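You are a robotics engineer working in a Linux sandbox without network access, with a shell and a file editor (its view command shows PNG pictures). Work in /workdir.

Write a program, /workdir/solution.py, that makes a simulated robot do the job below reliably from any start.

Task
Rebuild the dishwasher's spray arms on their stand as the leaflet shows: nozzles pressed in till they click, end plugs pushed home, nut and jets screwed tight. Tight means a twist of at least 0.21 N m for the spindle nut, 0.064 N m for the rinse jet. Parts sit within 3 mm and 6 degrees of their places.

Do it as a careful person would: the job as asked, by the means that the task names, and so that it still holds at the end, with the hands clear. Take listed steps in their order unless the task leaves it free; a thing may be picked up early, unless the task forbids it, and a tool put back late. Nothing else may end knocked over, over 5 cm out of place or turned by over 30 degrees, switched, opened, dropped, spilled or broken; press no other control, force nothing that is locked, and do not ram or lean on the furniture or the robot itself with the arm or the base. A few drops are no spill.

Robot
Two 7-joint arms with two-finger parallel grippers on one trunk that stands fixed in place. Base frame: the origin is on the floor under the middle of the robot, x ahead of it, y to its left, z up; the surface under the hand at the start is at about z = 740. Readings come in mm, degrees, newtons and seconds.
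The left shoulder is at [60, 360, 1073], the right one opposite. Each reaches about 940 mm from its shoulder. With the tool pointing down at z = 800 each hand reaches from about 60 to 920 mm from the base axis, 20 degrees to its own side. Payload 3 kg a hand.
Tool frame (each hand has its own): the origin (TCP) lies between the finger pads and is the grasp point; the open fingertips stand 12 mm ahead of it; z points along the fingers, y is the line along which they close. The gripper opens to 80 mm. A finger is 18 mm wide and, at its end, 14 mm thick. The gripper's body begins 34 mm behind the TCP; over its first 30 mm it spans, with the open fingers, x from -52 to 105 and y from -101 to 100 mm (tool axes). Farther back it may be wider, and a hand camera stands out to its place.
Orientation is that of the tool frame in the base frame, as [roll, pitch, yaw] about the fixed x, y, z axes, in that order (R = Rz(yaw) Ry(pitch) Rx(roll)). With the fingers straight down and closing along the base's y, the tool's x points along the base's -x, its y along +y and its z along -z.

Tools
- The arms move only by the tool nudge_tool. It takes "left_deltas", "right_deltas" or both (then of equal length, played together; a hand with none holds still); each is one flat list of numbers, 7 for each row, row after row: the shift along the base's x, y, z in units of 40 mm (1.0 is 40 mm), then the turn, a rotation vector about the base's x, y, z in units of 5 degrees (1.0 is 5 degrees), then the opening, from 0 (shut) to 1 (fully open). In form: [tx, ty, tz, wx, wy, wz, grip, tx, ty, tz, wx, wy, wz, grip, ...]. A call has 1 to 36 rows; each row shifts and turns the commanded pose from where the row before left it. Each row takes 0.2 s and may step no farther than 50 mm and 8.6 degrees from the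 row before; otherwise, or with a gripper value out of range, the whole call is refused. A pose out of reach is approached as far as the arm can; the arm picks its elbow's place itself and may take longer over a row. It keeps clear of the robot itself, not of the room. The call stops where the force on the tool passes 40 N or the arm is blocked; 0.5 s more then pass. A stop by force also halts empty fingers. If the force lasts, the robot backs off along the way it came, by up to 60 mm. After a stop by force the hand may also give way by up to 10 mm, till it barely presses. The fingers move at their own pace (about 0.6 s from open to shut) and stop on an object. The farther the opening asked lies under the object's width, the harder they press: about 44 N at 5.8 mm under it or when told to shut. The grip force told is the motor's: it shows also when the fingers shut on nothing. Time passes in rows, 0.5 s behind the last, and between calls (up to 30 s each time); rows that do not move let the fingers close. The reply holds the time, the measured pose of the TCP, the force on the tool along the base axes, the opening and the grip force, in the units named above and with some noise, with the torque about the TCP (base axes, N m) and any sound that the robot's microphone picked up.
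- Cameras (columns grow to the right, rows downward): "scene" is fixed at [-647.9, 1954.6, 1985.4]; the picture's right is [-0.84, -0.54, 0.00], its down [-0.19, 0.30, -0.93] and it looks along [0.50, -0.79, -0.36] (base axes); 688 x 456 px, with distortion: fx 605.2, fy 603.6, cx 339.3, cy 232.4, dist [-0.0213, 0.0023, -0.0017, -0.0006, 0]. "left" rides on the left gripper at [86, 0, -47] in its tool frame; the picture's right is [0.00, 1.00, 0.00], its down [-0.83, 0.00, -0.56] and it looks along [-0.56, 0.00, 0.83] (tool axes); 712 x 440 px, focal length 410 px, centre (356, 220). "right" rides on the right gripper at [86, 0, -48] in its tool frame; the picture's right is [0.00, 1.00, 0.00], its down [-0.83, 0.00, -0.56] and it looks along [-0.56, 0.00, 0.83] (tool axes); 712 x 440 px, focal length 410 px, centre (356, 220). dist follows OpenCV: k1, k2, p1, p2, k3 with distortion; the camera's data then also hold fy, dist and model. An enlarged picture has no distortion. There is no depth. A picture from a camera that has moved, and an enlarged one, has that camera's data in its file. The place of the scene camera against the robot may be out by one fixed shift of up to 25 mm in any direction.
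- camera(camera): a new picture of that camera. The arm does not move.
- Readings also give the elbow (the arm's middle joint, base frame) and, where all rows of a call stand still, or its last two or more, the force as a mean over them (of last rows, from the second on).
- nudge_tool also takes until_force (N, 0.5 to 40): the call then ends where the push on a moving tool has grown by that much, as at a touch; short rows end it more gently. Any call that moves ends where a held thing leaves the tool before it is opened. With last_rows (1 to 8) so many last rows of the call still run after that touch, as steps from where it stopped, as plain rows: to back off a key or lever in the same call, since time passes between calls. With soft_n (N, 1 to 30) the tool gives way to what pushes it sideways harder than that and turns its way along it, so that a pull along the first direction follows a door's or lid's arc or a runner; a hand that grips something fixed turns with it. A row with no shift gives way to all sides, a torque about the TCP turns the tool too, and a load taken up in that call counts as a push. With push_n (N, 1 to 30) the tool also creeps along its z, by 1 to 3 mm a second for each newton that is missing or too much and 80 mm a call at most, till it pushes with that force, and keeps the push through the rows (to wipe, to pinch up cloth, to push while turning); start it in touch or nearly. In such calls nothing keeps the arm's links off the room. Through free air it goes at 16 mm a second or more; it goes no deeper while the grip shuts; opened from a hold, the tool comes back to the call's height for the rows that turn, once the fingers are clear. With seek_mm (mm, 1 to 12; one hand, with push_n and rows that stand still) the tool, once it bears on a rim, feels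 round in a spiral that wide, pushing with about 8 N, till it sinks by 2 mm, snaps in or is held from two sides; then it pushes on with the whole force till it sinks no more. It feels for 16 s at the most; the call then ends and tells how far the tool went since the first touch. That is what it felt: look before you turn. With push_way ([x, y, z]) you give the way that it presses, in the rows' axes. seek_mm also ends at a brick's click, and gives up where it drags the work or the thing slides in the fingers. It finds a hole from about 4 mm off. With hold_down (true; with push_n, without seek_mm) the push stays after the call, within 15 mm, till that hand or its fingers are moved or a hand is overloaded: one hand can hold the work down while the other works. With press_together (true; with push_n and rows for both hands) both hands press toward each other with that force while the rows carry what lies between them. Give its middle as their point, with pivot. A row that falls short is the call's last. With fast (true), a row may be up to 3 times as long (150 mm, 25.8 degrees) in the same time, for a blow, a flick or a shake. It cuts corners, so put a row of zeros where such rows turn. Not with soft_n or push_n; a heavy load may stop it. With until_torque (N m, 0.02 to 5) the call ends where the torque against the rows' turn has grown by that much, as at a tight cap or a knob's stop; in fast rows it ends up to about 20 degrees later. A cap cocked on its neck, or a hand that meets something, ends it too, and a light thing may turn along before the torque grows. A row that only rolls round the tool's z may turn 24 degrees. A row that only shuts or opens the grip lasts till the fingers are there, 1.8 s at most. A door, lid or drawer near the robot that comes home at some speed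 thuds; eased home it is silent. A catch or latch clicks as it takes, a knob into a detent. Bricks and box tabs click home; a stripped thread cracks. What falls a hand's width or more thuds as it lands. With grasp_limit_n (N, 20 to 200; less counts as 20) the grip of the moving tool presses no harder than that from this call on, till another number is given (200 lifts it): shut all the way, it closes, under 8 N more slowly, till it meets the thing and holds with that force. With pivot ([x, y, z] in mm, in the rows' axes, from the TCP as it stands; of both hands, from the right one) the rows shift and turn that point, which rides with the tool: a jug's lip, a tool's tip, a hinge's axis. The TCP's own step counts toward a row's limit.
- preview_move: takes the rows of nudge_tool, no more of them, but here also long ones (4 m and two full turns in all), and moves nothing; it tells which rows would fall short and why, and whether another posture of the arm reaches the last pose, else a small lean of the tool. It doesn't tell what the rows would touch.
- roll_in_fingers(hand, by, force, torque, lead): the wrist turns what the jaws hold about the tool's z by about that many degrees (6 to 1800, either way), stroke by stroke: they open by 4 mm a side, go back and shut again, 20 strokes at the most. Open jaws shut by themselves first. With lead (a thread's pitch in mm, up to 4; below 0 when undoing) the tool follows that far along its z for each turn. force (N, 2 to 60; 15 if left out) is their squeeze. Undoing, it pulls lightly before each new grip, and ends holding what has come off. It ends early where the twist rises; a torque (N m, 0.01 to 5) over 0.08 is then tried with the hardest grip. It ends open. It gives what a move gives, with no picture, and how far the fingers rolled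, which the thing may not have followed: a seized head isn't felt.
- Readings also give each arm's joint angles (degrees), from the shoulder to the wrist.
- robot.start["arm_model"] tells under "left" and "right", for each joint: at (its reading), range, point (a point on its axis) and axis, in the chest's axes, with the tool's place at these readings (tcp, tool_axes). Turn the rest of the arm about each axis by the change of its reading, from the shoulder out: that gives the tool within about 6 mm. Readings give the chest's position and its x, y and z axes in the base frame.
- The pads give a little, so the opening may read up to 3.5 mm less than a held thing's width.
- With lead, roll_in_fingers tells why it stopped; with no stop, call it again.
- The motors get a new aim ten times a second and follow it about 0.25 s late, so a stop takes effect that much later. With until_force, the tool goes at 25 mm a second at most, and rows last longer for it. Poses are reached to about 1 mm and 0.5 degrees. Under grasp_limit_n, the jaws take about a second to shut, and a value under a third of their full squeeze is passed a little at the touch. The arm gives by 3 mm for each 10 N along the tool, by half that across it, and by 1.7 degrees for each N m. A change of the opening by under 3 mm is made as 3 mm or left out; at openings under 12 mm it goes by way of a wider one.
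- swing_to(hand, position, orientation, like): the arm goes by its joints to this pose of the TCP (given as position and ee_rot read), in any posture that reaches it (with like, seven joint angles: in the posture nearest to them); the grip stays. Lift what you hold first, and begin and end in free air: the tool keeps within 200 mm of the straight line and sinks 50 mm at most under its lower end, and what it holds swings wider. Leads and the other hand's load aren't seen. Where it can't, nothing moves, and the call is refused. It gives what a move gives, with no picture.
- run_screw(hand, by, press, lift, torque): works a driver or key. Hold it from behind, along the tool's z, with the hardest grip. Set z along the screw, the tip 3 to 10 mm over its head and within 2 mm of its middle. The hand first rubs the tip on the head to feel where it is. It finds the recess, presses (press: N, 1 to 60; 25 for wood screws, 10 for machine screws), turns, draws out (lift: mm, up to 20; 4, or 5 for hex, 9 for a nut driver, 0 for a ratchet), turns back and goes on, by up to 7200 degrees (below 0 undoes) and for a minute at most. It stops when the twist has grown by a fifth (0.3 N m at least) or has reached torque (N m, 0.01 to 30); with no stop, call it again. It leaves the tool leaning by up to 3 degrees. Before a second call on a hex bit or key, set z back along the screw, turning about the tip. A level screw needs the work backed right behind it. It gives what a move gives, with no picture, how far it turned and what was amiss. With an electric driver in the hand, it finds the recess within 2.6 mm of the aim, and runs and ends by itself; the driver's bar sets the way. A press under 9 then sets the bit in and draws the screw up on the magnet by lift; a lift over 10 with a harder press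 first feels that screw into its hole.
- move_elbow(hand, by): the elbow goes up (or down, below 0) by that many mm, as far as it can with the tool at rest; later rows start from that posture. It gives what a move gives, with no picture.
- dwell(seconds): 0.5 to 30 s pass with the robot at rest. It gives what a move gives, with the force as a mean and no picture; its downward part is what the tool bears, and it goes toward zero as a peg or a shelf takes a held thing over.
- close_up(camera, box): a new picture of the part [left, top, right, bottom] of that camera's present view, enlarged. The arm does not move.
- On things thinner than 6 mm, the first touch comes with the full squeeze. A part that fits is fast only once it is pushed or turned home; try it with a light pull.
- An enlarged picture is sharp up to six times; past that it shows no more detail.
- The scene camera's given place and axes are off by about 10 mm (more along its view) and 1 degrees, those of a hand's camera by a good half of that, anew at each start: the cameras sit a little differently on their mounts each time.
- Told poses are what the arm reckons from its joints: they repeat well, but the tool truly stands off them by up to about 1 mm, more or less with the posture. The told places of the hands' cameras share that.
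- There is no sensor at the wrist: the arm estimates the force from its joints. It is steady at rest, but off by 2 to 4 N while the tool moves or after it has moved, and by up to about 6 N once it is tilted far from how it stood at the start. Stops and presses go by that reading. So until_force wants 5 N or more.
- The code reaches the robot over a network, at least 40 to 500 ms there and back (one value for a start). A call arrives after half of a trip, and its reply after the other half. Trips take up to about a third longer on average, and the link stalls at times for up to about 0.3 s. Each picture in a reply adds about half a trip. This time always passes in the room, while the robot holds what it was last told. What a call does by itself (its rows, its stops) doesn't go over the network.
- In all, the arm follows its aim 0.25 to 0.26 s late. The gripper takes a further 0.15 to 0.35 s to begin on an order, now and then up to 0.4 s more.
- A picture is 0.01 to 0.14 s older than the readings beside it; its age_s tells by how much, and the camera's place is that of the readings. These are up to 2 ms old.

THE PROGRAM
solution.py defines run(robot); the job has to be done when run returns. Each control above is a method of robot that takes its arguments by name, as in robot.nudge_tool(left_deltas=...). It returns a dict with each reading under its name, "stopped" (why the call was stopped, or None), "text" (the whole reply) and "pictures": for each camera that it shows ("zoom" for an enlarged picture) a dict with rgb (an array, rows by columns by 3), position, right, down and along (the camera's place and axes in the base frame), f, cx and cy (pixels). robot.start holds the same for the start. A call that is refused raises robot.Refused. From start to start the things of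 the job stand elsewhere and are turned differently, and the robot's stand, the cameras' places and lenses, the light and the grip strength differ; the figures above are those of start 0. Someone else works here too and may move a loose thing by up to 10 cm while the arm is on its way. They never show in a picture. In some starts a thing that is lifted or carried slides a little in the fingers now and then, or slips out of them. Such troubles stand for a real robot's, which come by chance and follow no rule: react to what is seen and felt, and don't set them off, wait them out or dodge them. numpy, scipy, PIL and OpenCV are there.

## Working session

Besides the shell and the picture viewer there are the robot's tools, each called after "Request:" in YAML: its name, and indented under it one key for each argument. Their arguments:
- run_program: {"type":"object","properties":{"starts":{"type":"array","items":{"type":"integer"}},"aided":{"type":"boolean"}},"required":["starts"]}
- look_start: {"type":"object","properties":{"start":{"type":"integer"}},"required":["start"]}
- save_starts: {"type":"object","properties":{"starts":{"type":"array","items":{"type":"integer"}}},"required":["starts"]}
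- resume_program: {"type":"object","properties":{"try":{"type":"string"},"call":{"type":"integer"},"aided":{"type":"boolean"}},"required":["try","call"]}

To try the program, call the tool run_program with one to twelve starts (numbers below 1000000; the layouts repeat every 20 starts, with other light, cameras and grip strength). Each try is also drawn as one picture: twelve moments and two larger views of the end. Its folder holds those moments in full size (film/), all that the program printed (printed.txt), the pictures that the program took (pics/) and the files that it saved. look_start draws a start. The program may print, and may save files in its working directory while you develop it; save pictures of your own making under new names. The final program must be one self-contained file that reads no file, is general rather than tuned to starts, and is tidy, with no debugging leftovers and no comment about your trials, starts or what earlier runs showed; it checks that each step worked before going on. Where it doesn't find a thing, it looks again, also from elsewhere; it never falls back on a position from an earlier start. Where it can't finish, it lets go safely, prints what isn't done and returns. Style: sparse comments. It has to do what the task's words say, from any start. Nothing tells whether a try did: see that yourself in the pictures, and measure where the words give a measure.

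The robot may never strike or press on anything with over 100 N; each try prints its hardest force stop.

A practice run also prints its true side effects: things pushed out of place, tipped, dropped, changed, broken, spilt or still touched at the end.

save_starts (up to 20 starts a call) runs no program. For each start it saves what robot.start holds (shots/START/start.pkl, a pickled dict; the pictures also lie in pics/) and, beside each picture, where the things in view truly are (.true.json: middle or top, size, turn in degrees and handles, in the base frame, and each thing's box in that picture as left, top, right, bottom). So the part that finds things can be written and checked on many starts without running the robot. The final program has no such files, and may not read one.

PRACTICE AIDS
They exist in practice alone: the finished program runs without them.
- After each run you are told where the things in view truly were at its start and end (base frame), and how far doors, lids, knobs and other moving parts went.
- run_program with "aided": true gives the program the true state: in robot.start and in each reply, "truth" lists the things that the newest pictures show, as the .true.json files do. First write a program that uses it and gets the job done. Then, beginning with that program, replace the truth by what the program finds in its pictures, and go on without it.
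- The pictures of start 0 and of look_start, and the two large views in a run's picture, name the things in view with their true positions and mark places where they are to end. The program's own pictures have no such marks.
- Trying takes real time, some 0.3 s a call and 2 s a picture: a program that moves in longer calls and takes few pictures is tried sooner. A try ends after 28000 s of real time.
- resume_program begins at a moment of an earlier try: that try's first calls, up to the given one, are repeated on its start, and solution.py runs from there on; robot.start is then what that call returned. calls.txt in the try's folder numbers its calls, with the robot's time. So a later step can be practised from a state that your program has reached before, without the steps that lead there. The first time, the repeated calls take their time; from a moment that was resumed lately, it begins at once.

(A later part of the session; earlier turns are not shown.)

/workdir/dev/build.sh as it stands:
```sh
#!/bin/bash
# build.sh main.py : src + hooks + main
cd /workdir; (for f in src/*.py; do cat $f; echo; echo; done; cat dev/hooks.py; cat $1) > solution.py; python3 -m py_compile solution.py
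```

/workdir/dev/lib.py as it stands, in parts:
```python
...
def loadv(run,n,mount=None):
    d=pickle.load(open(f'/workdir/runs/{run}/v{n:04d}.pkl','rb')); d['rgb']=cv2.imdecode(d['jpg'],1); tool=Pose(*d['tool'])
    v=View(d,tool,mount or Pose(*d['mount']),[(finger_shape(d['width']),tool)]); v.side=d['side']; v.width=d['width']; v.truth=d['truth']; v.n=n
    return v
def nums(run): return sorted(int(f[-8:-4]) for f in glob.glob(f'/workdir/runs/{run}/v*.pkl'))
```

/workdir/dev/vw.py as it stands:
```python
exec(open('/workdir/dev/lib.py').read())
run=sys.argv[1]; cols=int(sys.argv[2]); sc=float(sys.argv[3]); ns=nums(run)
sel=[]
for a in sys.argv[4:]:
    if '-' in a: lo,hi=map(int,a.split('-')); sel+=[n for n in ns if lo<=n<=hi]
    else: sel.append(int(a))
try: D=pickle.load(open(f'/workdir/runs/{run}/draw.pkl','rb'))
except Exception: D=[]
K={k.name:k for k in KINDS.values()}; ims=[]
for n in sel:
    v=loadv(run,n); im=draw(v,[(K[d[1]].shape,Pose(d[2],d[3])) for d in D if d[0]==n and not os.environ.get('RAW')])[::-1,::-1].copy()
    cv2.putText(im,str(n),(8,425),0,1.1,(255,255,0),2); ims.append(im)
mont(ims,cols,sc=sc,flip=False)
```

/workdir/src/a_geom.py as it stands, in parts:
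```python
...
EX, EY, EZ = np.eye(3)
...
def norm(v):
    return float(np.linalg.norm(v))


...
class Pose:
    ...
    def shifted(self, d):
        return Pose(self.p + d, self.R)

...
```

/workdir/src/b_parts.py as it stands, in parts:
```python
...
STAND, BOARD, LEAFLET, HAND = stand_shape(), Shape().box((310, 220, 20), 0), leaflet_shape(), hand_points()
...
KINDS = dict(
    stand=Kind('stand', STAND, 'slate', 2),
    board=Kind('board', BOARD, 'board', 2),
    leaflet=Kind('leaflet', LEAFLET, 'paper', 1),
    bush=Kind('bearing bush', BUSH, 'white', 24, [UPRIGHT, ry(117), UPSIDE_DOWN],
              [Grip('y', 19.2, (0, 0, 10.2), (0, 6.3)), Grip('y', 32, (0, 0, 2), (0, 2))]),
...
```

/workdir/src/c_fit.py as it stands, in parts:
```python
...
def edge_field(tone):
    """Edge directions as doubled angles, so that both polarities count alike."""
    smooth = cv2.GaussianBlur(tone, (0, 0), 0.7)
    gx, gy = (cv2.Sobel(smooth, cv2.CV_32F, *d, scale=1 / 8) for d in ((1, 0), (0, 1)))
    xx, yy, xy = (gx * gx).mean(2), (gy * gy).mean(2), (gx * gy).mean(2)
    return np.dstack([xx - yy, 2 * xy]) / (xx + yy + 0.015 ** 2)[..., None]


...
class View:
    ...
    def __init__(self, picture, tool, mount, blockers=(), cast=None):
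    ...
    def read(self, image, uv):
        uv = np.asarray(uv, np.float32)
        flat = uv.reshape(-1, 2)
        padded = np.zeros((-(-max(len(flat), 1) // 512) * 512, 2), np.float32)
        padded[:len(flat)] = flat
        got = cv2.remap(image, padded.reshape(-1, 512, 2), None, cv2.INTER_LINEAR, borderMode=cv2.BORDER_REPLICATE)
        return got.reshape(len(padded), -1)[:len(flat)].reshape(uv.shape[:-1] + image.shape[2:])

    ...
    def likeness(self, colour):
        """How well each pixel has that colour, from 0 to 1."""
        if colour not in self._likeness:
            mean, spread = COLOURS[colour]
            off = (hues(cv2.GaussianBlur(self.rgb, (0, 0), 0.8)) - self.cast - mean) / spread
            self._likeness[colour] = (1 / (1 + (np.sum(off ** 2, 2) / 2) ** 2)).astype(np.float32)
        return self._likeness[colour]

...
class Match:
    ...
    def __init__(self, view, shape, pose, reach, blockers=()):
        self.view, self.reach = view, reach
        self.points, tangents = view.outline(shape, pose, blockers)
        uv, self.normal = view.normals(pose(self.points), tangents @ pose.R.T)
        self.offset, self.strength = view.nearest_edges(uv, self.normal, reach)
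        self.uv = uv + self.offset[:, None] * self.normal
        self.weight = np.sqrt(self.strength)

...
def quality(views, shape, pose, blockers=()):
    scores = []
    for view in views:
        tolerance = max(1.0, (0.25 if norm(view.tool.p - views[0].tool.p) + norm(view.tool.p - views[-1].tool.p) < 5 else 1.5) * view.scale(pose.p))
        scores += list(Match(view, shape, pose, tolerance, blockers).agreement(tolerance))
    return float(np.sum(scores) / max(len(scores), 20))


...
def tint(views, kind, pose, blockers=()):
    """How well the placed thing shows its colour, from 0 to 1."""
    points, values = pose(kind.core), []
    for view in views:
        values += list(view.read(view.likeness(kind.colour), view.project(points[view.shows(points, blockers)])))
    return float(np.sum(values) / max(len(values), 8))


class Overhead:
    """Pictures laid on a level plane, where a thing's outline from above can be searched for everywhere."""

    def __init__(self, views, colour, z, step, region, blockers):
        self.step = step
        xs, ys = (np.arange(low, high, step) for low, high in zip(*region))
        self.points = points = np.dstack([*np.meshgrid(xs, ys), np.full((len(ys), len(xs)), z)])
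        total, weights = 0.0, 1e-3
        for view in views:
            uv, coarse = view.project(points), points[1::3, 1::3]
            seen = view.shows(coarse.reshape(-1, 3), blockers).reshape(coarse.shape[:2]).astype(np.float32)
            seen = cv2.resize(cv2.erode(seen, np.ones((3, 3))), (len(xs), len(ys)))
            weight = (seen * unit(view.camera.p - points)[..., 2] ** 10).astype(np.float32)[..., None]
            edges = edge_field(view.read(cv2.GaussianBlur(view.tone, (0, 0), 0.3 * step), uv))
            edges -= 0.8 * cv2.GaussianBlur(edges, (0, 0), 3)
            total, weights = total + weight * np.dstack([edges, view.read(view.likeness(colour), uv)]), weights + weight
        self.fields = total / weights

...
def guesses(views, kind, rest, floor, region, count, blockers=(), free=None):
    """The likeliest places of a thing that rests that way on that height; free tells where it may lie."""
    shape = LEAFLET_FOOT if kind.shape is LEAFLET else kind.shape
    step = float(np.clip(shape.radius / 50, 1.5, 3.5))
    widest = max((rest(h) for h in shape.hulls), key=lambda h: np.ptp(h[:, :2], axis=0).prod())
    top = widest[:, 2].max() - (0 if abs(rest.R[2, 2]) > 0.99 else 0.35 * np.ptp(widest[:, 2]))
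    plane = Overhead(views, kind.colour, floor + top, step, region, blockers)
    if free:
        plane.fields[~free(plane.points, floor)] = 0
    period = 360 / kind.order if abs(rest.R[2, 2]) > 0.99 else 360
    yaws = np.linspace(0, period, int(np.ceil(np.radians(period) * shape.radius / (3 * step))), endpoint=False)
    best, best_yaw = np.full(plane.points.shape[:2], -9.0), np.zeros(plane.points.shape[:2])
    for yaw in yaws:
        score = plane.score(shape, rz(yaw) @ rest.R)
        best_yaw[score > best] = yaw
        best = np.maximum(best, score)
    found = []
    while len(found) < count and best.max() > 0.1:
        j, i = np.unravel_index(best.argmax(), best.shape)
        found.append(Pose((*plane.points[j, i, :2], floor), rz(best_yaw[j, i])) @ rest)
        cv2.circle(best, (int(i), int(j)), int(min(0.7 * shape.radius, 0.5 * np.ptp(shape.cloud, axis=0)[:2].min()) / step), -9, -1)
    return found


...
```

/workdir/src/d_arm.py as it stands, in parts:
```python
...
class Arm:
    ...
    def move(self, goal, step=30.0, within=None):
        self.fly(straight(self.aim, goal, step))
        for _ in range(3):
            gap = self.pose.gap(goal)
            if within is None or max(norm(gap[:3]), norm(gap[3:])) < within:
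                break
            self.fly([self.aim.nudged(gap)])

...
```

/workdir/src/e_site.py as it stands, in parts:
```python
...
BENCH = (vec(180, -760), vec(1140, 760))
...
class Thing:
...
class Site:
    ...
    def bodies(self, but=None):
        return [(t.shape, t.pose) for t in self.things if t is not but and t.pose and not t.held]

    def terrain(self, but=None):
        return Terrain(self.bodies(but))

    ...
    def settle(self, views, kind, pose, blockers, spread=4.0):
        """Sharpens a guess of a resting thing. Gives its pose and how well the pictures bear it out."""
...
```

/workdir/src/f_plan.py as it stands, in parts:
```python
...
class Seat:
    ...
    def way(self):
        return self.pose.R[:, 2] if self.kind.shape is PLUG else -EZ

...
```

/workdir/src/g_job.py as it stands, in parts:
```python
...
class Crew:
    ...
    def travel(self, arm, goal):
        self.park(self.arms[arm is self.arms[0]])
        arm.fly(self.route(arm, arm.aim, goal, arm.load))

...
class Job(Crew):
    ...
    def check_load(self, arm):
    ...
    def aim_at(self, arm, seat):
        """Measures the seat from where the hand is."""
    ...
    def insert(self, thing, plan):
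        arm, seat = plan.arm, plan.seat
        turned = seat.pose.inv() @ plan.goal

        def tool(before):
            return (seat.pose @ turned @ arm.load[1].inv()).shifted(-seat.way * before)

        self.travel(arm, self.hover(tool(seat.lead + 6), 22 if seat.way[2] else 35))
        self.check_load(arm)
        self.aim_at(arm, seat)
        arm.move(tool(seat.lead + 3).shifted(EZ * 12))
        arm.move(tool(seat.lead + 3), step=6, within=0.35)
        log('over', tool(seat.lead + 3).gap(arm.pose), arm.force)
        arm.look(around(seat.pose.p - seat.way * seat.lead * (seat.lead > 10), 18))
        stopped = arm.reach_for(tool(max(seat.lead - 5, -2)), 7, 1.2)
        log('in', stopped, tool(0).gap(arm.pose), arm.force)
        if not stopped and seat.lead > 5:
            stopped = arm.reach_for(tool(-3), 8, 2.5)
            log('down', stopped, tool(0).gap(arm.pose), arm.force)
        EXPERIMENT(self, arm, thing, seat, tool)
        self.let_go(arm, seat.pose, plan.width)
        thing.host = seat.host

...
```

View /tmp/m.png

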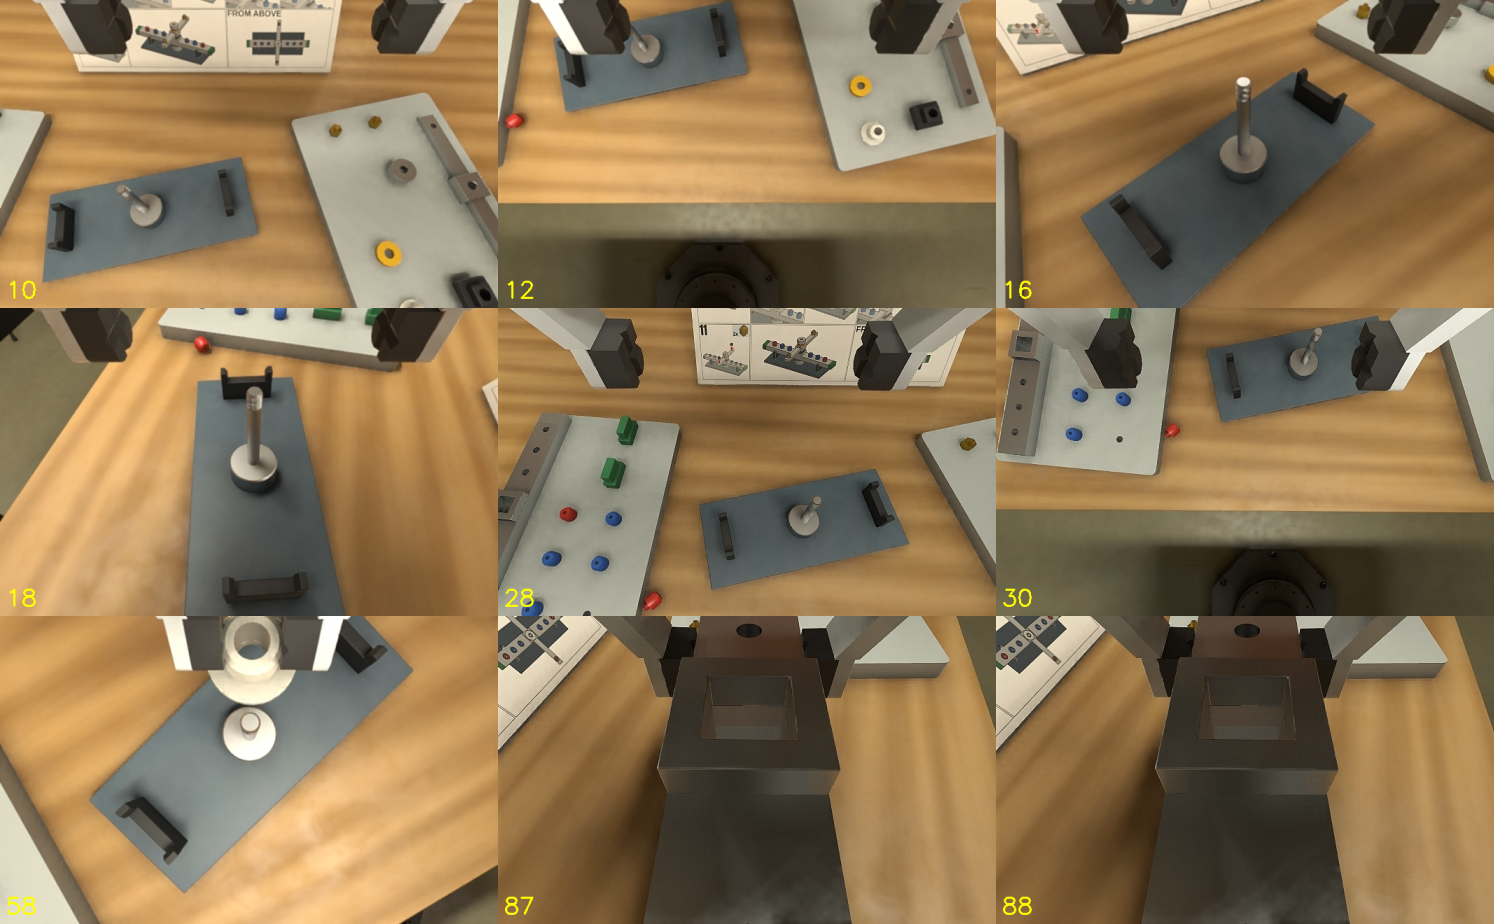

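```bash
cd /workdir && python3 - <<'E'
import re
s=open('src/g_job.py').read()
s=s.replace("""        self.travel(arm, self.hover(tool(seat.lead + 6), 22 if seat.way[2] else 35))
        self.check_load(arm)
        self.aim_at(arm, seat)
        arm.move(tool(seat.lead + 3).shifted(EZ * 12))
""","""        hover = self.hover(tool(seat.lead + 6), 22 if seat.way[2] else 35)
        if thing.shape.radius > 50:
            hover = min((hover.shifted(k * hover.R[:, 1]) for k in (-100, 100)), key=lambda p: norm(p.p - arm.pivots[0]))
        self.travel(arm, hover)
        self.check_load(arm)
        self.aim_at(arm, seat)
        arm.move(tool(seat.lead + 3).shifted(EZ * 12))
""")
open('src/g_job.py','w').write(s)
s=open('dev/m1.py').read()
s=s.replace(">= 5",">= 99")
open('dev/m1.py','w').write(s)
E
dev/build.sh dev/m1.py
```

```text
(no output)
```

Request:
run_program:
  starts: [14]
  aided: true

```text
start 14: the program ran to its end; ended at 68 s after 40 calls; force stops 0; side effects: none; picture: runs/010_start14/film.png
truly, at the start (base frame, mm): spray arm stand middle [638.0, 28.0, 793.0], turned -78.0 degrees; bearing bush middle [523.0, -276.0, 769.0], turned -77.0 degrees; steel wash arm middle [650.0, 401.0, 774.0], turned -5.0 degrees; square coupling middle [544.0, -340.0, 775.0], turned -77.0 degrees; steel rinse arm middle [666.0, -378.0, 768.0], turned -77.0 degrees; thrust ring middle [586.0, -260.0, 764.0], turned -77.0 degrees; arm end plug middle [699.0, 283.0, 775.0], turned -98.0 degrees; arm end plug middle [767.0, 277.0, 775.0], turned -98.0 degrees; spindle nut middle [688.0, -298.0, 768.0], turned -77.0 degrees; blue wash nozzle middle [534.0, 341.0, 763.0], turned -95.0 degrees; blue wash nozzle middle [589.0, 337.0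, 763.0], turned -95.0 degrees; blue wash nozzle middle [583.0, 277.0, 763.0], turned -95.0 degrees; blue wash nozzle middle [638.0, 272.0, 763.0], turned -95.0 degrees; red wash nozzle middle [543.0, 213.0, 748.0], turned -46.0 degrees; red wash nozzle middle [644.0, 332.0, 763.0], turned -95.0 degrees; rinse jet middle [752.0, -221.0, 765.0], turned -77.0 degrees
truly, at the end (base frame, mm): spray arm stand middle [638.0, 28.0, 793.0], turned -78.0 degrees; bearing bush middle [523.0, -276.0, 769.0], turned -77.0 degrees; steel wash arm middle [650.0, 401.0, 774.0], turned -5.0 degrees; square coupling middle [544.0, -340.0, 775.0], turned -77.0 degrees; steel rinse arm middle [666.0, -378.0, 768.0], turned -77.0 degrees; thrust ring middle [586.0, -260.0, 764.0], turned -77.0 degrees; arm end plug middle [699.0, 283.0, 775.0], turned -98.0 degrees; arm end plug middle [767.0, 277.0, 775.0], turned -98.0 degrees; spindle nut middle [688.0, -298.0, 768.0], turned -77.0 degrees; blue wash nozzle middle [534.0, 341.0, 763.0], turned -95.0 degrees; blue wash nozzle middle [589.0, 337.0, 763.0], turned -95.0 degrees; blue wash nozzle middle [583.0, 277.0, 763.0], turned -95.0 degrees; blue wash nozzle middle [638.0, 272.0, 763.0], turned -95.0 degrees; red wash nozzle middle [543.0, 213.0, 748.0], turned -46.0 degrees; red wash nozzle middle [644.0, 332.0, 763.0], turned -95.0 degrees; rinse jet middle [752.0, -221.0, 765.0], turned -77.0 degrees
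```

```bash
cd /workdir && dev/lg 010_start14 | tail -30
```

```text
[20 32s] mount right [-3.35  1.31  2.89  0.02 -0.07  0.08] [637.9  28.1 740. ] z[-0. -0.  1.] yaw 102.3 0.6174483853379619
[38 63s] mount left [ -0.86  -0.04 -11.4    0.3    0.32  -0.31] [638.6  27.7 740.1] z[0. 0. 1.] yaw 102.5 0.5661963202843223
[40 68s] found leaflet [(([980., -25., 740.]), 0.85)]
[40 68s] found board [(([644., 326., 740.]), 0.8), (([ 648., -302.,  740.]), 0.76)]
[40 68s] found blue [(([535., 341., 760.]), 0.8), (([590., 336., 760.]), 0.78), (([639., 272., 760.]), 0.77), (([585., 276., 760.]), 0.76)]
[40 68s] found red [(([644., 331., 760.]), 0.76), (([541., 215., 749.]), 0.71)]
[40 68s] found plug [(([768., 276., 760.]), 0.82), (([700., 282., 760.]), 0.81)]
[40 68s] found ring [(([ 587., -260.,  760.]), 0.81)]
[40 68s] found jet [(([ 753., -221.,  760.]), 0.59), (([ 766., -279.,  760.]), 0.52)]
[40 68s] found wash [(([651., 401., 760.]), 0.77)]
[40 68s] found rinse [(([ 666., -378.,  760.]), 0.71)]
[40 68s] found coupling [(([ 544., -339.,  760.]), 0.79)]
[40 68s] found bush []
[40 68s] found nut [(([ 688., -297.,  760.]), 0.69)]
[40 68s] Traceback (most recent call last):
  File "solution.py", line 1463, in run
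    job.fit_one(seats); dump(job, 'step')
  File "solution.py", line 1374, in fit_one
    thing = max(loose, key=lambda t: abs(t.pose.R[2, 2]))
ValueError: max() iterable argument is empty
```

```bash
cd /workdir && cat dev/t7.py dev/t8.py; cat > dev/t10.py <<'E'
exec(open('/workdir/dev/lib.py').read())
run=sys.argv[1]; name=sys.argv[2]
d=pickle.load(open(sorted(glob.glob(f'/workdir/runs/{run}/s*_survey.pkl'))[0],'rb'))
K={k.name:k for k in KINDS.values()}
site=Site(); site.things=[Thing(K[n],p and Pose(*p)) for n,p,_,_ in d['things'] if n!=KINDS[name].name]
M=dict(zip(('right','left'),d['arms']))
views=[]
for n in nums(run):
    v=loadv(run,n)
    if abs(v.tool.p[2]-1060)<3 and n<=d['n']:
        v.camera=v.tool@Pose(*M[v.side][0]); v.cast=M[v.side][1]; views.append(v)
print([v.n for v in views])
kind=KINDS[name]; terrain=site.terrain(); blockers=site.bodies(); tall=[(s,p) for s,p in blockers if s is not BOARD]
for g in guesses(views,kind,kind.rests[0],760,BENCH,10,tall,terrain.level_with):
    p,m=site.settle(views,kind,g,blockers); print(g.p,p.p,m,tint(views,kind,p,blockers),quality(views,kind.shape,p,blockers))
E
python3 dev/t10.py 010_start14 bush; RAW=1 python3 dev/vw.py 010_start14 2 1 6 8 10 12
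```

```text
exec(open('/workdir/dev/lib.py').read())
M=pickle.load(open('/workdir/dev/mounts006.pkl','rb'))
NM=dict(stand='spray arm stand',bush='bearing bush',wash='steel wash arm',blue='blue wash nozzle',red='red wash nozzle',plug='arm end plug',coupling='square coupling',rinse='steel rinse arm',ring='thrust ring',nut='spindle nut',jet='rinse jet',board='grey')
REG=((200,-650),(950,650))
def survey(st,cal=True):
    run=f'006_start{st}'; ns=nums(run)
    vs=[loadv(run,n,Pose(*M[st,h]) if cal else MOUNT) for h,nn in (('right',ns[0:4]),('left',ns[8:12])) for n in nn]
    T={}
    for v in vs:
        for t in v.truth: T[t['name'],tuple(t['centre'])]=t
    return vs,list(T.values())
if __name__=='__main__':
  for st in map(int,sys.argv[1:]):
    vs,T=survey(st); print('== start',st)
    for key,ri,floor in (('stand',0,740),('board',0,740),('bush',0,760),('wash',0,760),('blue',0,760),('blue',1,740),('red',0,760),('red',1,740),('plug',0,760),('coupling',0,760),('rinse',0,760),('ring',0,760),('nut',0,760),('jet',0,760)):
        k=KINDS[key]; t0=time.time()
        tt=[t for t in T if NM[key] in t['name']]
        G=guesses(vs,k,k.rests[ri],floor,REG,len(tt)+2); t1=time.time()-t0
        out=[]
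        for s,p in G:
            near=[v for v in vs if v.shows(p(k.shape.middle)[None])[0]]
            bl=[(BOARD,Pose((*p.p[:2],740)))] if floor>750 else []
            p2=home_in(near,k.shape,p,(4,4,0),2,2 if k.shape.radius>50 else 20 if ri or k.order<24 else 0,bl); p2,q=fit(near,k.shape,p2,[2,2,.5,0,0,5],1.5,bl)
            d=min([norm(p2(k.shape.middle)[:2]-t['centre'][:2]) for t in tt]+[999])
            out.append(f"{'*' if d<12 else ' '}{s:.2f}/{q:.2f}/{tint(near,k,p2,bl):.2f}"+(f"({d:.0f})" if d<12 else ''))
        print(f'{key:8s}{ri} {len(tt)} {t1:.1f}s',*out)
exec(open('/workdir/dev/t7.py').read().split("if __name__")[0])
ims=[]
for st in map(int,sys.argv[1:]):
    vs,T=survey(st); S=Site(); out=[]; t0=time.time()
    for key,n in (('stand',1),('leaflet',1),('board',2),('blue',4),('red',2),('plug',2),('ring',1),('jet',2),('coupling',1),('bush',1),('wash',1),('rinse',1),('nut',1)):
        k=KINDS[key]; P=S.find(vs,k,n+1); tt=[t for t in T if NM.get(key,'leaflet') in t['name']]
        o=key+':'
        for i,p in enumerate(P):
            d=min([norm(p(k.shape.middle)[:2]-t['centre'][:2]) for t in tt]+[999])
            o+=f" {p.merit:.2f}"+(f"({d:.0f})" if 2.5<d<50 or d>50 and k.grips else '')+('X' if i==n else '')
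            if i<n: S.things.append(Thing(KINDS['leaflet'] if key=='foot' else k,p))
        out.append(o+(' MISSING' if len(P)<n else ''))
    print(st,f'{time.time()-t0:.0f}s',' | '.join(out))
    ims+=[draw(vs[i],S.bodies()) for i in (2,4)]
    pickle.dump([(t.name,t.pose.p,t.pose.R) for t in S.things],open(f'/workdir/dev/site{st}.pkl','wb'))
mont(ims,5,sc=.5)
[6, 8, 10, 12, 24, 26, 28, 30]
[ 534. -427.  760.] [ 534.9  -430.09  760.  ] 0.1724303007166321 0.9753847718238831 0.1724303007166321
[ 807. -361.  760.] [ 801.97 -354.33  760.  ] 0.17848672705663987 0.9774695634841919 0.17848672705663987
[ 489.  -242.5  760. ] [ 484.12 -243.5   760.  ] 0.2197801404486994 0.9941986799240112 0.21987076544790732
[496.5 243.5 760. ] [490.24 244.42 760.  ] 0.2130806565895046 0.9774163365364075 0.2130806565895046
[ 763.5 -176.5  760. ] [ 761.64 -176.64  760.  ] 0.2006235135863047 0.9545187950134277 0.2006235135863047
[775.5 219.5 760. ] [772.82 218.76 760.  ] 0.23423481393898143 0.9166213274002075 0.23423481393898143
[ 523.5 -275.5  760. ] [ 523.49 -275.02  760.  ] 0.6736003460883213 0.8021984100341797 0.6765997206656837
[ 777. -238.  760.] [ 773.82 -232.58  760.  ] 0.152931580482841 0.9680913090705872 0.152931580482841
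[ 511.5 -350.5  760. ] [ 514.54 -344.8   760.  ] 0.16078573481091002 0.9817528128623962 0.16086460901786956
[ 547.5 -422.5  760. ] [ 551.33 -426.84  760.  ] 0.15706334527206264 0.9003297686576843 0.15706334527206264
```

View /tmp/m.png

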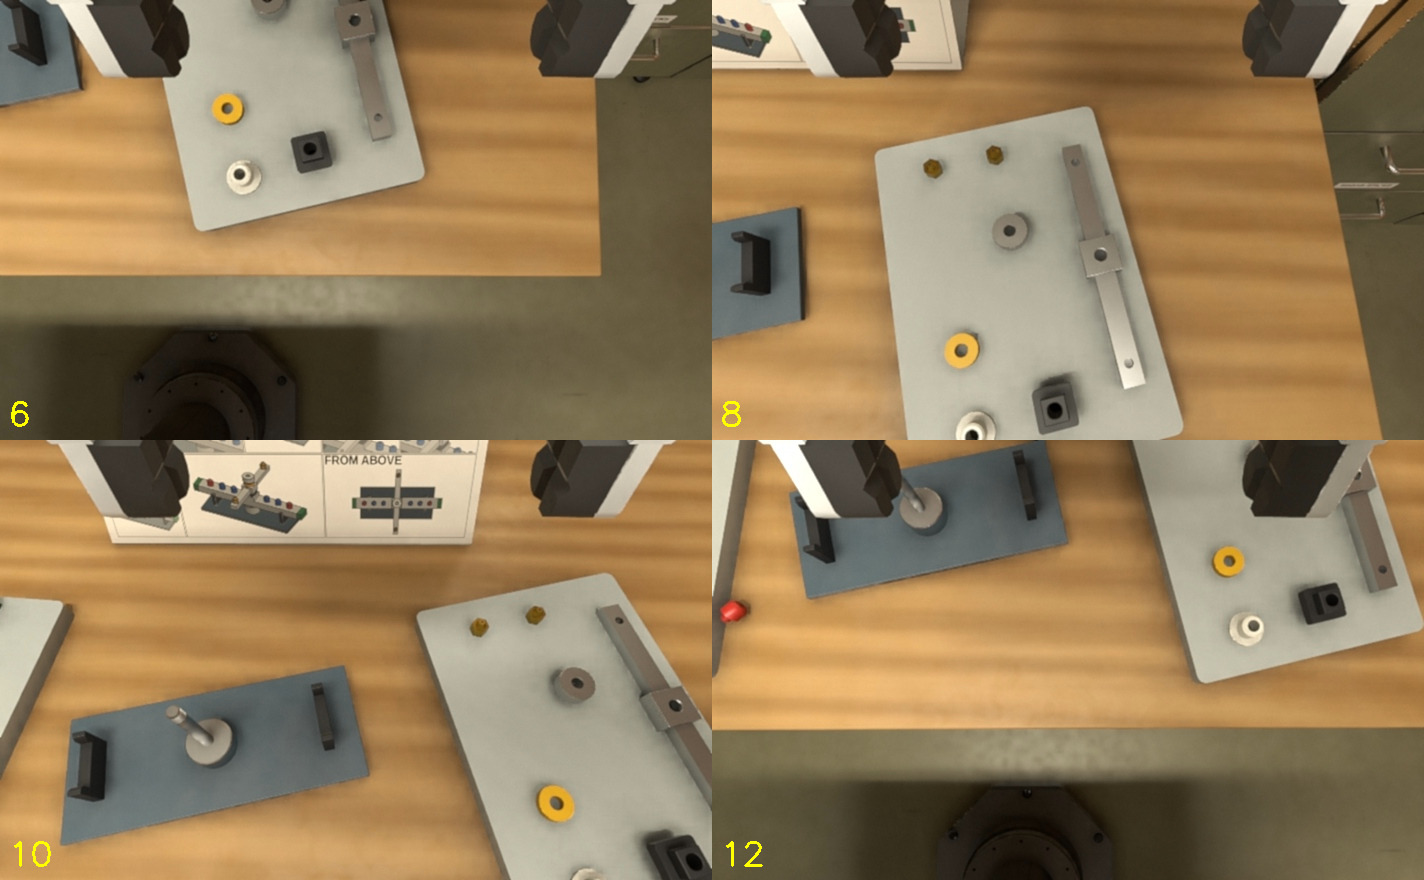

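```bash
cd /workdir && python3 - <<'E'
s=open('src/c_fit.py').read()
s=s.replace('''    def __init__(self, views, colour, z, step, region, blockers):
        self.step = step''','''    def __init__(self, views, kind, z, step, region, blockers):
        self.step = step''')
s=s.replace('''            edges = edge_field(view.read(cv2.GaussianBlur(view.tone, (0, 0), 0.3 * step), uv))
            edges -= 0.8 * cv2.GaussianBlur(edges, (0, 0), 3)
            total, weights = total + weight * np.dstack([edges, view.read(view.likeness(colour), uv)]), weights + weight
''','''            tone = view.read(cv2.GaussianBlur(view.tone, (0, 0), 0.3 * step), uv)
            edges, colour = edge_field(tone), view.read(view.likeness(kind.colour), uv)
            edges -= 0.8 * cv2.GaussianBlur(edges, (0, 0), 3)
            if kind.grips:
                colour *= standing_out(tone, int(17 / step))
            total, weights = total + weight * np.dstack([edges, colour]), weights + weight
''')
s=s.replace("plane = Overhead(views, kind.colour,","plane = Overhead(views, kind,")
s=s.replace('''class Overhead:''','''def standing_out(tone, radius):
    """How far each pixel differs from the ground round it, from 0 to 1."""
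    ground = cv2.medianBlur(((tone[1::3, 1::3] - 3.2) * 100).astype(np.uint8), 2 * radius + 1)
    off = np.mean((tone - cv2.resize(ground.astype(np.float32) / 100 + 3.205, tone.shape[1::-1])) ** 2, 2)
    return off / (off + 0.07 ** 2)


class Overhead:''')
open('src/c_fit.py','w').write(s)
E
python3 dev/t10.py 010_start14 bush; python3 dev/t10.py 010_start14 nut;  python3 dev/t10.py 010_start14 rinse; (python3 dev/t8.py 0 2 3 5 7 > /tmp/a.txt & python3 dev/t8.py 8 10 13 14 16 > /tmp/b.txt; wait; cat /tmp/a.txt /tmp/b.txt)
```

```text
[6, 8, 10, 12, 24, 26, 28, 30]
[ 525.  -275.5  760. ] [ 523.47 -275.11  760.  ] 0.6722378225809491 0.7976619005203247 0.6733167509354079
[492. 245. 760.] [490.14 244.49 760.  ] 0.21307416021277717 0.9774534702301025 0.21307416021277717
[ 760.5 -178.   760. ] [ 760.76 -177.21  759.99] 0.19550496071715548 0.9647722840309143 0.19550496071715548
[ 490.5 -242.5  760. ] [ 484.21 -243.52  760.  ] 0.21800520921665228 0.9941861629486084 0.21825158355403204
[ 805.5 -361.   760. ] [ 801.86 -354.28  760.  ] 0.1757835347220995 0.9776581525802612 0.1757835347220995
[775.5 219.5 760. ] [772.82 218.76 760.  ] 0.23423481393898143 0.9166213274002075 0.23423481393898143
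[ 534. -427.  760.] [ 534.9  -430.09  760.  ] 0.1724303007166321 0.9753847718238831 0.1724303007166321
[ 514.5 -367.   760. ] [ 513.03 -360.44  760.  ] 0.13851832114408802 0.9883809685707092 0.13851832114408802
[ 793.5 -364.   760. ] [ 795.45 -369.09  760.  ] 0.1635722703945412 0.7012066841125488 0.1635722703945412
[504.  375.5 760. ] [502.09 373.24 760.  ] 0.15919758771347584 0.9676047563552856 0.15785979285874074
[6, 8, 10, 12, 24, 26, 28, 30]
[ 688.5 -296.5  759.7] [ 688.2  -297.06  759.7 ] 0.6855619149049946 0.9861685633659363 0.6855619149049946
[ 691.5 -308.5  759.7] [ 693.54 -306.34  759.7 ] 0.33034427166298225 0.9786432385444641 0.33034427166298225
[ 523.5 -278.5  759.7] [ 523.53 -277.29  759.69] 0.5200163567450544 0.9602585434913635 0.5236018618194621
[ 798.  -361.   759.7] [ 797.91 -360.46  759.7 ] 0.18093256533629754 0.9304537177085876 0.18093256533629754
[ 532.5 -425.5  759.7] [ 533.47 -423.78  759.7 ] 0.16464678649050615 0.9466294646263123 0.16464678649050615
[768.  224.  759.7] [767.46 224.03 759.7 ] 0.13277661698865334 0.9566985368728638 0.13277661698865334
[778.5 353.  759.7] [778.12 350.68 759.7 ] 0.18756379024822326 0.9734272360801697 0.18756379024822326
[ 756.  -184.   759.7] [ 756.66 -184.02  759.7 ] 0.13330249647710288 0.9599403738975525 0.13330249647710288
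[ 490.5 -247.   759.7] [ 491.3  -247.83  759.7 ] 0.197103144453715 0.9300851225852966 0.197103144453715
[496.5 242.  759.7] [496.55 239.99 759.7 ] 0.2337287706897636 0.8982450366020203 0.2337287706897636
[6, 8, 10, 12, 24, 26, 28, 30]
[ 666.89 -377.13  760.  ] [ 666.31 -377.78  759.98] 0.7058015867395011 0.9862956404685974 0.7058015867395011
[ 507.55 -335.08  760.  ] [ 509.85 -332.96  760.  ] 0.2157758666070775 0.943673849105835 0.20578945074788066
[ 781.97 -268.68  760.  ] [ 783.83 -268.    760.  ] 0.292094758495882 0.96561199426651 0.292094758495882
[ 708.94 -390.41  760.  ] [ 707.26 -388.12  760.  ] 0.2927562020398879 0.9200674891471863 0.2803360449298006
[ 629.27 -410.32  760.  ] [ 627.72 -411.77  760.  ] 0.30186532979602493 0.8321715593338013 0.30186532979602493
[ 503.12 -317.37  760.  ] [ 501.97 -319.07  760.  ] 0.3138522772107534 0.9416040778160095 0.2923443660093873
[ 671.32 -397.04  760.  ] [ 670.35 -395.44  759.97] 0.3703472475906254 0.9397669434547424 0.3703472475906254
[ 511.97 -354.99  760.  ] [ 510.63 -355.69  760.  ] 0.2884766527218562 0.9418463110923767 0.2884766527218562
[ 695.66 -370.49  760.  ] [ 697.36 -370.24  760.  ] 0.3698891693485194 0.9893320798873901 0.37526928271612364
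[ 644.76 -405.9   760.  ] [ 639.91 -404.46  759.99] 0.28131334985536816 0.9230166077613831 0.28131334985536816
0 42s stand: 0.78 | leaflet: 0.84(45) 0.60X | board: 0.83 0.82 | blue: 0.75 0.73 0.66 0.56(3) | red: 0.72 0.68 | plug: 0.77 0.77 | ring: 0.76 | jet: 0.56 0.53 | coupling: 0.75 0.56(710)X | bush: 0.64 | wash: 0.79 0.38(781)X | rinse: 0.63 | nut: 0.64
2 42s stand: 0.76 | leaflet: 0.67 | board: 0.82 0.74 | blue: 0.74 0.73 0.73 0.71 | red: 0.74 0.71 | plug: 0.81 0.78 | ring: 0.77 | jet: 0.68 0.65(61) | coupling: 0.75 0.51(805)X | bush: 0.70 | wash: 0.39(827) | rinse: MISSING | nut: 0.69
3 42s stand: 0.79 | leaflet: 0.80 0.53X | board: 0.84 0.83 | blue: 0.78 0.78 0.75 0.62(3) | red: 0.78 0.69 | plug: 0.77 0.75 | ring: 0.77 | jet: 0.62(60) 0.60 | coupling: 0.84 0.51(665)X | bush: 0.72 | wash: 0.71 | rinse: 0.78 | nut: 0.74
5 43s stand: 0.75 | leaflet: 0.68 | board: 0.81 0.79 0.42X | blue: 0.78 0.75 0.72 0.71 | red: 0.77 0.73 | plug: 0.78 0.76 | ring: 0.75 | jet: 0.62(59) 0.56 | coupling: 0.75 0.56(701)X | bush: 0.68 | wash: 0.76 0.41(785)X | rinse: 0.65 | nut: 0.65
7 43s stand: 0.76 | leaflet: 0.63 | board: 0.83 0.81 0.39X | blue: 0.74 0.74 0.72(4) 0.68 | red: 0.73 0.67 | plug: 0.79 0.77 | ring: 0.81 | jet: 0.60(60) 0.58 | coupling: 0.80 0.51(706)X | bush: 0.70 | wash: 0.77 | rinse: 0.67 0.41(168)X | nut: 0.71
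8 41s stand: 0.64 | leaflet: 0.54 | board: 0.81 0.61 0.39X | blue: 0.78 0.76 0.71 0.69 | red: 0.72 0.71 | plug: 0.77 0.77 | ring: 0.68 | jet: 0.54(62) 0.50 | coupling: 0.70(3) 0.40(803)X | bush: 0.65(3) | wash: 0.71 | rinse: 0.64(4) | nut: 0.61
10 40s stand: 0.72 | leaflet: 0.82 0.43X | board: 0.80 0.79 | blue: 0.71 0.71 0.71 0.60 | red: 0.67 0.58(3) | plug: 0.74 0.73 | ring: 0.74 | jet: 0.64 0.59 | coupling: 0.77 0.52(732)X | bush: 0.69 | wash: 0.70 | rinse: 0.71 | nut: 0.66
13 43s stand: 0.78 | leaflet: 0.70 | board: 0.79 0.78 | blue: 0.74 0.72 0.67 0.60 | red: 0.71 0.70 | plug: 0.74 0.72 | ring: 0.83 | jet: 0.64 0.60 | coupling: 0.81 0.52(629)X | bush: 0.73 | wash: 0.74 | rinse: 0.69 0.38(166)X | nut: 0.72
14 43s stand: 0.76 | leaflet: 0.66 | board: 0.79 0.77 | blue: 0.78 0.78 0.77 0.77 | red: 0.76 0.70 | plug: 0.82 0.80 | ring: 0.78 | jet: 0.61 0.60(60) | coupling: 0.78 0.49(746)X | bush: 0.69 | wash: MISSING | rinse: 0.69 0.40(740)X | nut: 0.72 0.36(730)X
16 41s stand: 0.78 | leaflet: 0.76 | board: 0.85 0.84 0.45X | blue: 0.77 0.68 0.64 MISSING | red: 0.75 0.74 | plug: 0.79 0.78 | ring: 0.81 | jet: 0.63(60) 0.62 | coupling: 0.78 0.43(785)X | bush: 0.71 0.40(134)X | wash: 0.78 0.41(842)X | rinse: 0.75 | nut: 0.71
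```

```bash
cd /workdir && sed -i 's/            if kind.grips:\n                colour/XX/' src/c_fit.py && python3 - <<'E'
s=open('src/c_fit.py').read()
s=s.replace('''            if kind.grips:
                colour *=''','''            if kind.shape.radius < 50:
                colour *=''')
open('src/c_fit.py','w').write(s)
s=open('dev/t8.py').read()
s=s.replace("('coupling',1),('bush',1),('wash',1),('rinse',1),","('wash',1),('rinse',1),('coupling',1),('bush',1),")
open('dev/t8.py','w').write(s)
E
(python3 dev/t8.py 2 > /tmp/a.txt & python3 dev/t8.py 14 > /tmp/b.txt; wait; cat /tmp/a.txt /tmp/b.txt); dev/build.sh dev/m1.py
```

```text
2 43s stand: 0.76 | leaflet: 0.67 | board: 0.82 0.74 | blue: 0.74 0.73 0.73 0.71 | red: 0.74 0.71 | plug: 0.81 0.78 | ring: 0.77 | jet: 0.68 0.65(61) | wash: 0.75 0.39(827)X | rinse: 0.70 | coupling: 0.75 | bush: 0.70 | nut: 0.69
14 43s stand: 0.76 | leaflet: 0.66 | board: 0.79 0.77 | blue: 0.78 0.78 0.77 0.77 | red: 0.76 0.70 | plug: 0.82 0.80 | ring: 0.78 | jet: 0.61 0.60(60) | wash: 0.74 | rinse: 0.69 | coupling: 0.78 | bush: 0.69 | nut: 0.72
```

Request:
run_program:
  starts: [14]
  aided: true

```text
start 14: the program ran to its end; ended at 153 s after 78 calls; force stops 0; side effects: none; picture: runs/011_start14/film.png
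truly, at the start (base frame, mm): spray arm stand middle [638.0, 28.0, 793.0], turned -78.0 degrees; bearing bush middle [523.0, -276.0, 769.0], turned -77.0 degrees; steel wash arm middle [650.0, 401.0, 774.0], turned -5.0 degrees; square coupling middle [544.0, -340.0, 775.0], turned -77.0 degrees; steel rinse arm middle [666.0, -378.0, 768.0], turned -77.0 degrees; thrust ring middle [586.0, -260.0, 764.0], turned -77.0 degrees; arm end plug middle [699.0, 283.0, 775.0], turned -98.0 degrees; arm end plug middle [767.0, 277.0, 775.0], turned -98.0 degrees; spindle nut middle [688.0, -298.0, 768.0], turned -77.0 degrees; blue wash nozzle middle [534.0, 341.0, 763.0], turned -95.0 degrees; blue wash nozzle middle [589.0, 337.0, 763.0], turned -95.0 degrees; blue wash nozzle middle [583.0, 277.0, 763.0], turned -95.0 degrees; blue wash nozzle middle [638.0, 272.0, 763.0], turned -95.0 degrees; red wash nozzle middle [543.0, 213.0, 748.0], turned -46.0 degrees; red wash nozzle middle [644.0, 332.0, 763.0], turned -95.0 degrees; rinse jet middle [752.0, -221.0, 765.0], turned -77.0 degrees
truly, at the end (base frame, mm): spray arm stand middle [638.0, 28.0, 793.0], turned -78.0 degrees; bearing bush middle [638.0, 28.0, 779.0], turned -117.0 degrees; steel wash arm middle [634.0, 376.0, 774.0], turned -6.0 degrees; square coupling middle [544.0, -340.0, 775.0], turned -77.0 degrees; steel rinse arm middle [666.0, -378.0, 768.0], turned -77.0 degrees; thrust ring middle [586.0, -260.0, 764.0], turned -77.0 degrees; arm end plug middle [699.0, 283.0, 775.0], turned -92.0 degrees; arm end plug middle [767.0, 277.0, 775.0], turned -92.0 degrees; spindle nut middle [688.0, -298.0, 768.0], turned -77.0 degrees; blue wash nozzle middle [534.0, 341.0, 763.0], turned -95.0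 degrees; blue wash nozzle middle [589.0, 337.0, 763.0], turned -95.0 degrees; blue wash nozzle middle [583.0, 277.0, 763.0], turned -95.0 degrees; blue wash nozzle middle [638.0, 272.0, 763.0], turned -95.0 degrees; red wash nozzle middle [543.0, 213.0, 748.0], turned -46.0 degrees; red wash nozzle middle [644.0, 332.0, 763.0], turned -95.0 degrees; rinse jet middle [752.0, -221.0, 765.0], turned -77.0 degrees
```

```bash
cd /workdir && dev/lg 011_start14 41 | tail -40; RAW=1 python3 dev/vw.py 011_start14 2 0.8 60-90
```

```text
[41 68s]   . preview_move {'right_deltas': 10} every row is in reach
[42 68s]   . preview_move {'right_deltas': 26} every row is in reach
[44 102s] sight 44 board [-0.93 -0.62  0.    0.    0.    0.08] 0.88
[44 102s] sight 44 thrust ring [0. 0. 0. 0. 0. 0.] 0.0
[44 102s] sight 44 square coupling [-0.54 -0.74 -0.    0.    0.    0.18] 0.71
[44 102s] sight 44 bearing bush [-0.38 -0.82 -0.02  0.    0.    0.  ] 0.62
[45 102s] sight 45 bearing bush [-0.02  0.01 -0.05  0.    0.    0.  ] 0.72
[50 110s]   . nudge_tool {'right_deltas': 7, 'until_force': 9} [528.6, -274.3, 779.9] [179.8, -37.2, -172.2] F[-1.8, 0.8, 2.1] T[0.22, -0.37, 0.11] w32.8 g0.0 q[16, 37, -7, 111, 6, 70, -2]
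[55 116s] grip bearing bush 18.0 19.2 [-0.27 -0.16  0.62  0.33 -0.06  0.36]
[56 116s] load 56 bearing bush [ 0.18 -0.01 -0.45  0.07  0.04  0.06] 0.77 18.0
[59 122s] load 59 bearing bush [ 0.14 -0.01 -0.45  0.08  0.04  0.06] 0.77 18.0
[60 122s] sight 60 stand [-0.46  0.66  0.01  0.    0.   -0.17] 0.76
[61 122s] mouth 61 stand [ 0.02 -0.25  0.02  0.    0.    0.  ] 0.53
[66 129s] over [-0.24 -0.1   0.21  0.05 -0.39  0.07] [-0.8 -2.4 -0.2]
[68 132s]   . nudge_tool {'right_deltas': 7, 'until_force': 7} [641.6, 25.7, 862.7] [179.7, -37.2, 147.7] F[-1.6, -2.4, 0.5] T[0.3, -0.31, -0.1] w18.0 g43.7 q[24, 54, 1, 67, 30, 82, 47]
[68 132s] in False [-0.24 -0.1  71.81  0.05 -0.39  0.07] [-1.6 -2.4  0.5]
[69 138s]   . nudge_tool {'right_deltas': 30, 'until_force': 8} [641.9, 25.4, 790.7] [179.7, -37.3, 147.8] F[-3.1, -1.8, 6.6] T[0.09, 0.01, 0.09] w18.0 g44.1 q[24, 62, 2, 64, 30, 78, 45]
[69 138s] down False [ 0.06 -0.4  -0.19  0.1  -0.31  0.17] [-3.1 -1.8  6.6]
[70 138s] TRUTH [('spray arm stand', [638.0, 28.0, 793.0], -78.0, 0), ('bearing bush', [638.0, 28.0, 779.0], -116.0, 0)]
[72 142s] plan wash arm left 0.9 final [650.36 400.84 759.97] [-5. -0.] [638.2   28.11 774.03] [-78.  -0.] [35.5   0.   15.25] 36 7.0
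[75 149s]   . preview_move {'left_deltas': 11} every row is in reach
[76 149s]   . preview_move {'left_deltas': 29} every row is in reach
[78 153s] sight 78 board [-0.47  0.4   0.    0.    0.    0.15] 0.77
[78 153s] sight 78 red nozzle [ 0.18  0.78 -0.02  0.    0.    0.  ] 0.65
[78 153s] sight 78 wash arm [ 4.51  8.89 -0.01  0.    0.    2.01] 0.17
[78 153s] Traceback (most recent call last):
  File "solution.py", line 1473, in run
    job.fit_one(seats); dump(job, 'step')
  File "solution.py", line 1385, in fit_one
    plan = self.approach(thing, seats)
  File "solution.py", line 1285, in approach
    raise Trouble(f'the {thing.name} is not where it was')
<run_path>.Trouble: the wash arm is not where it was
```

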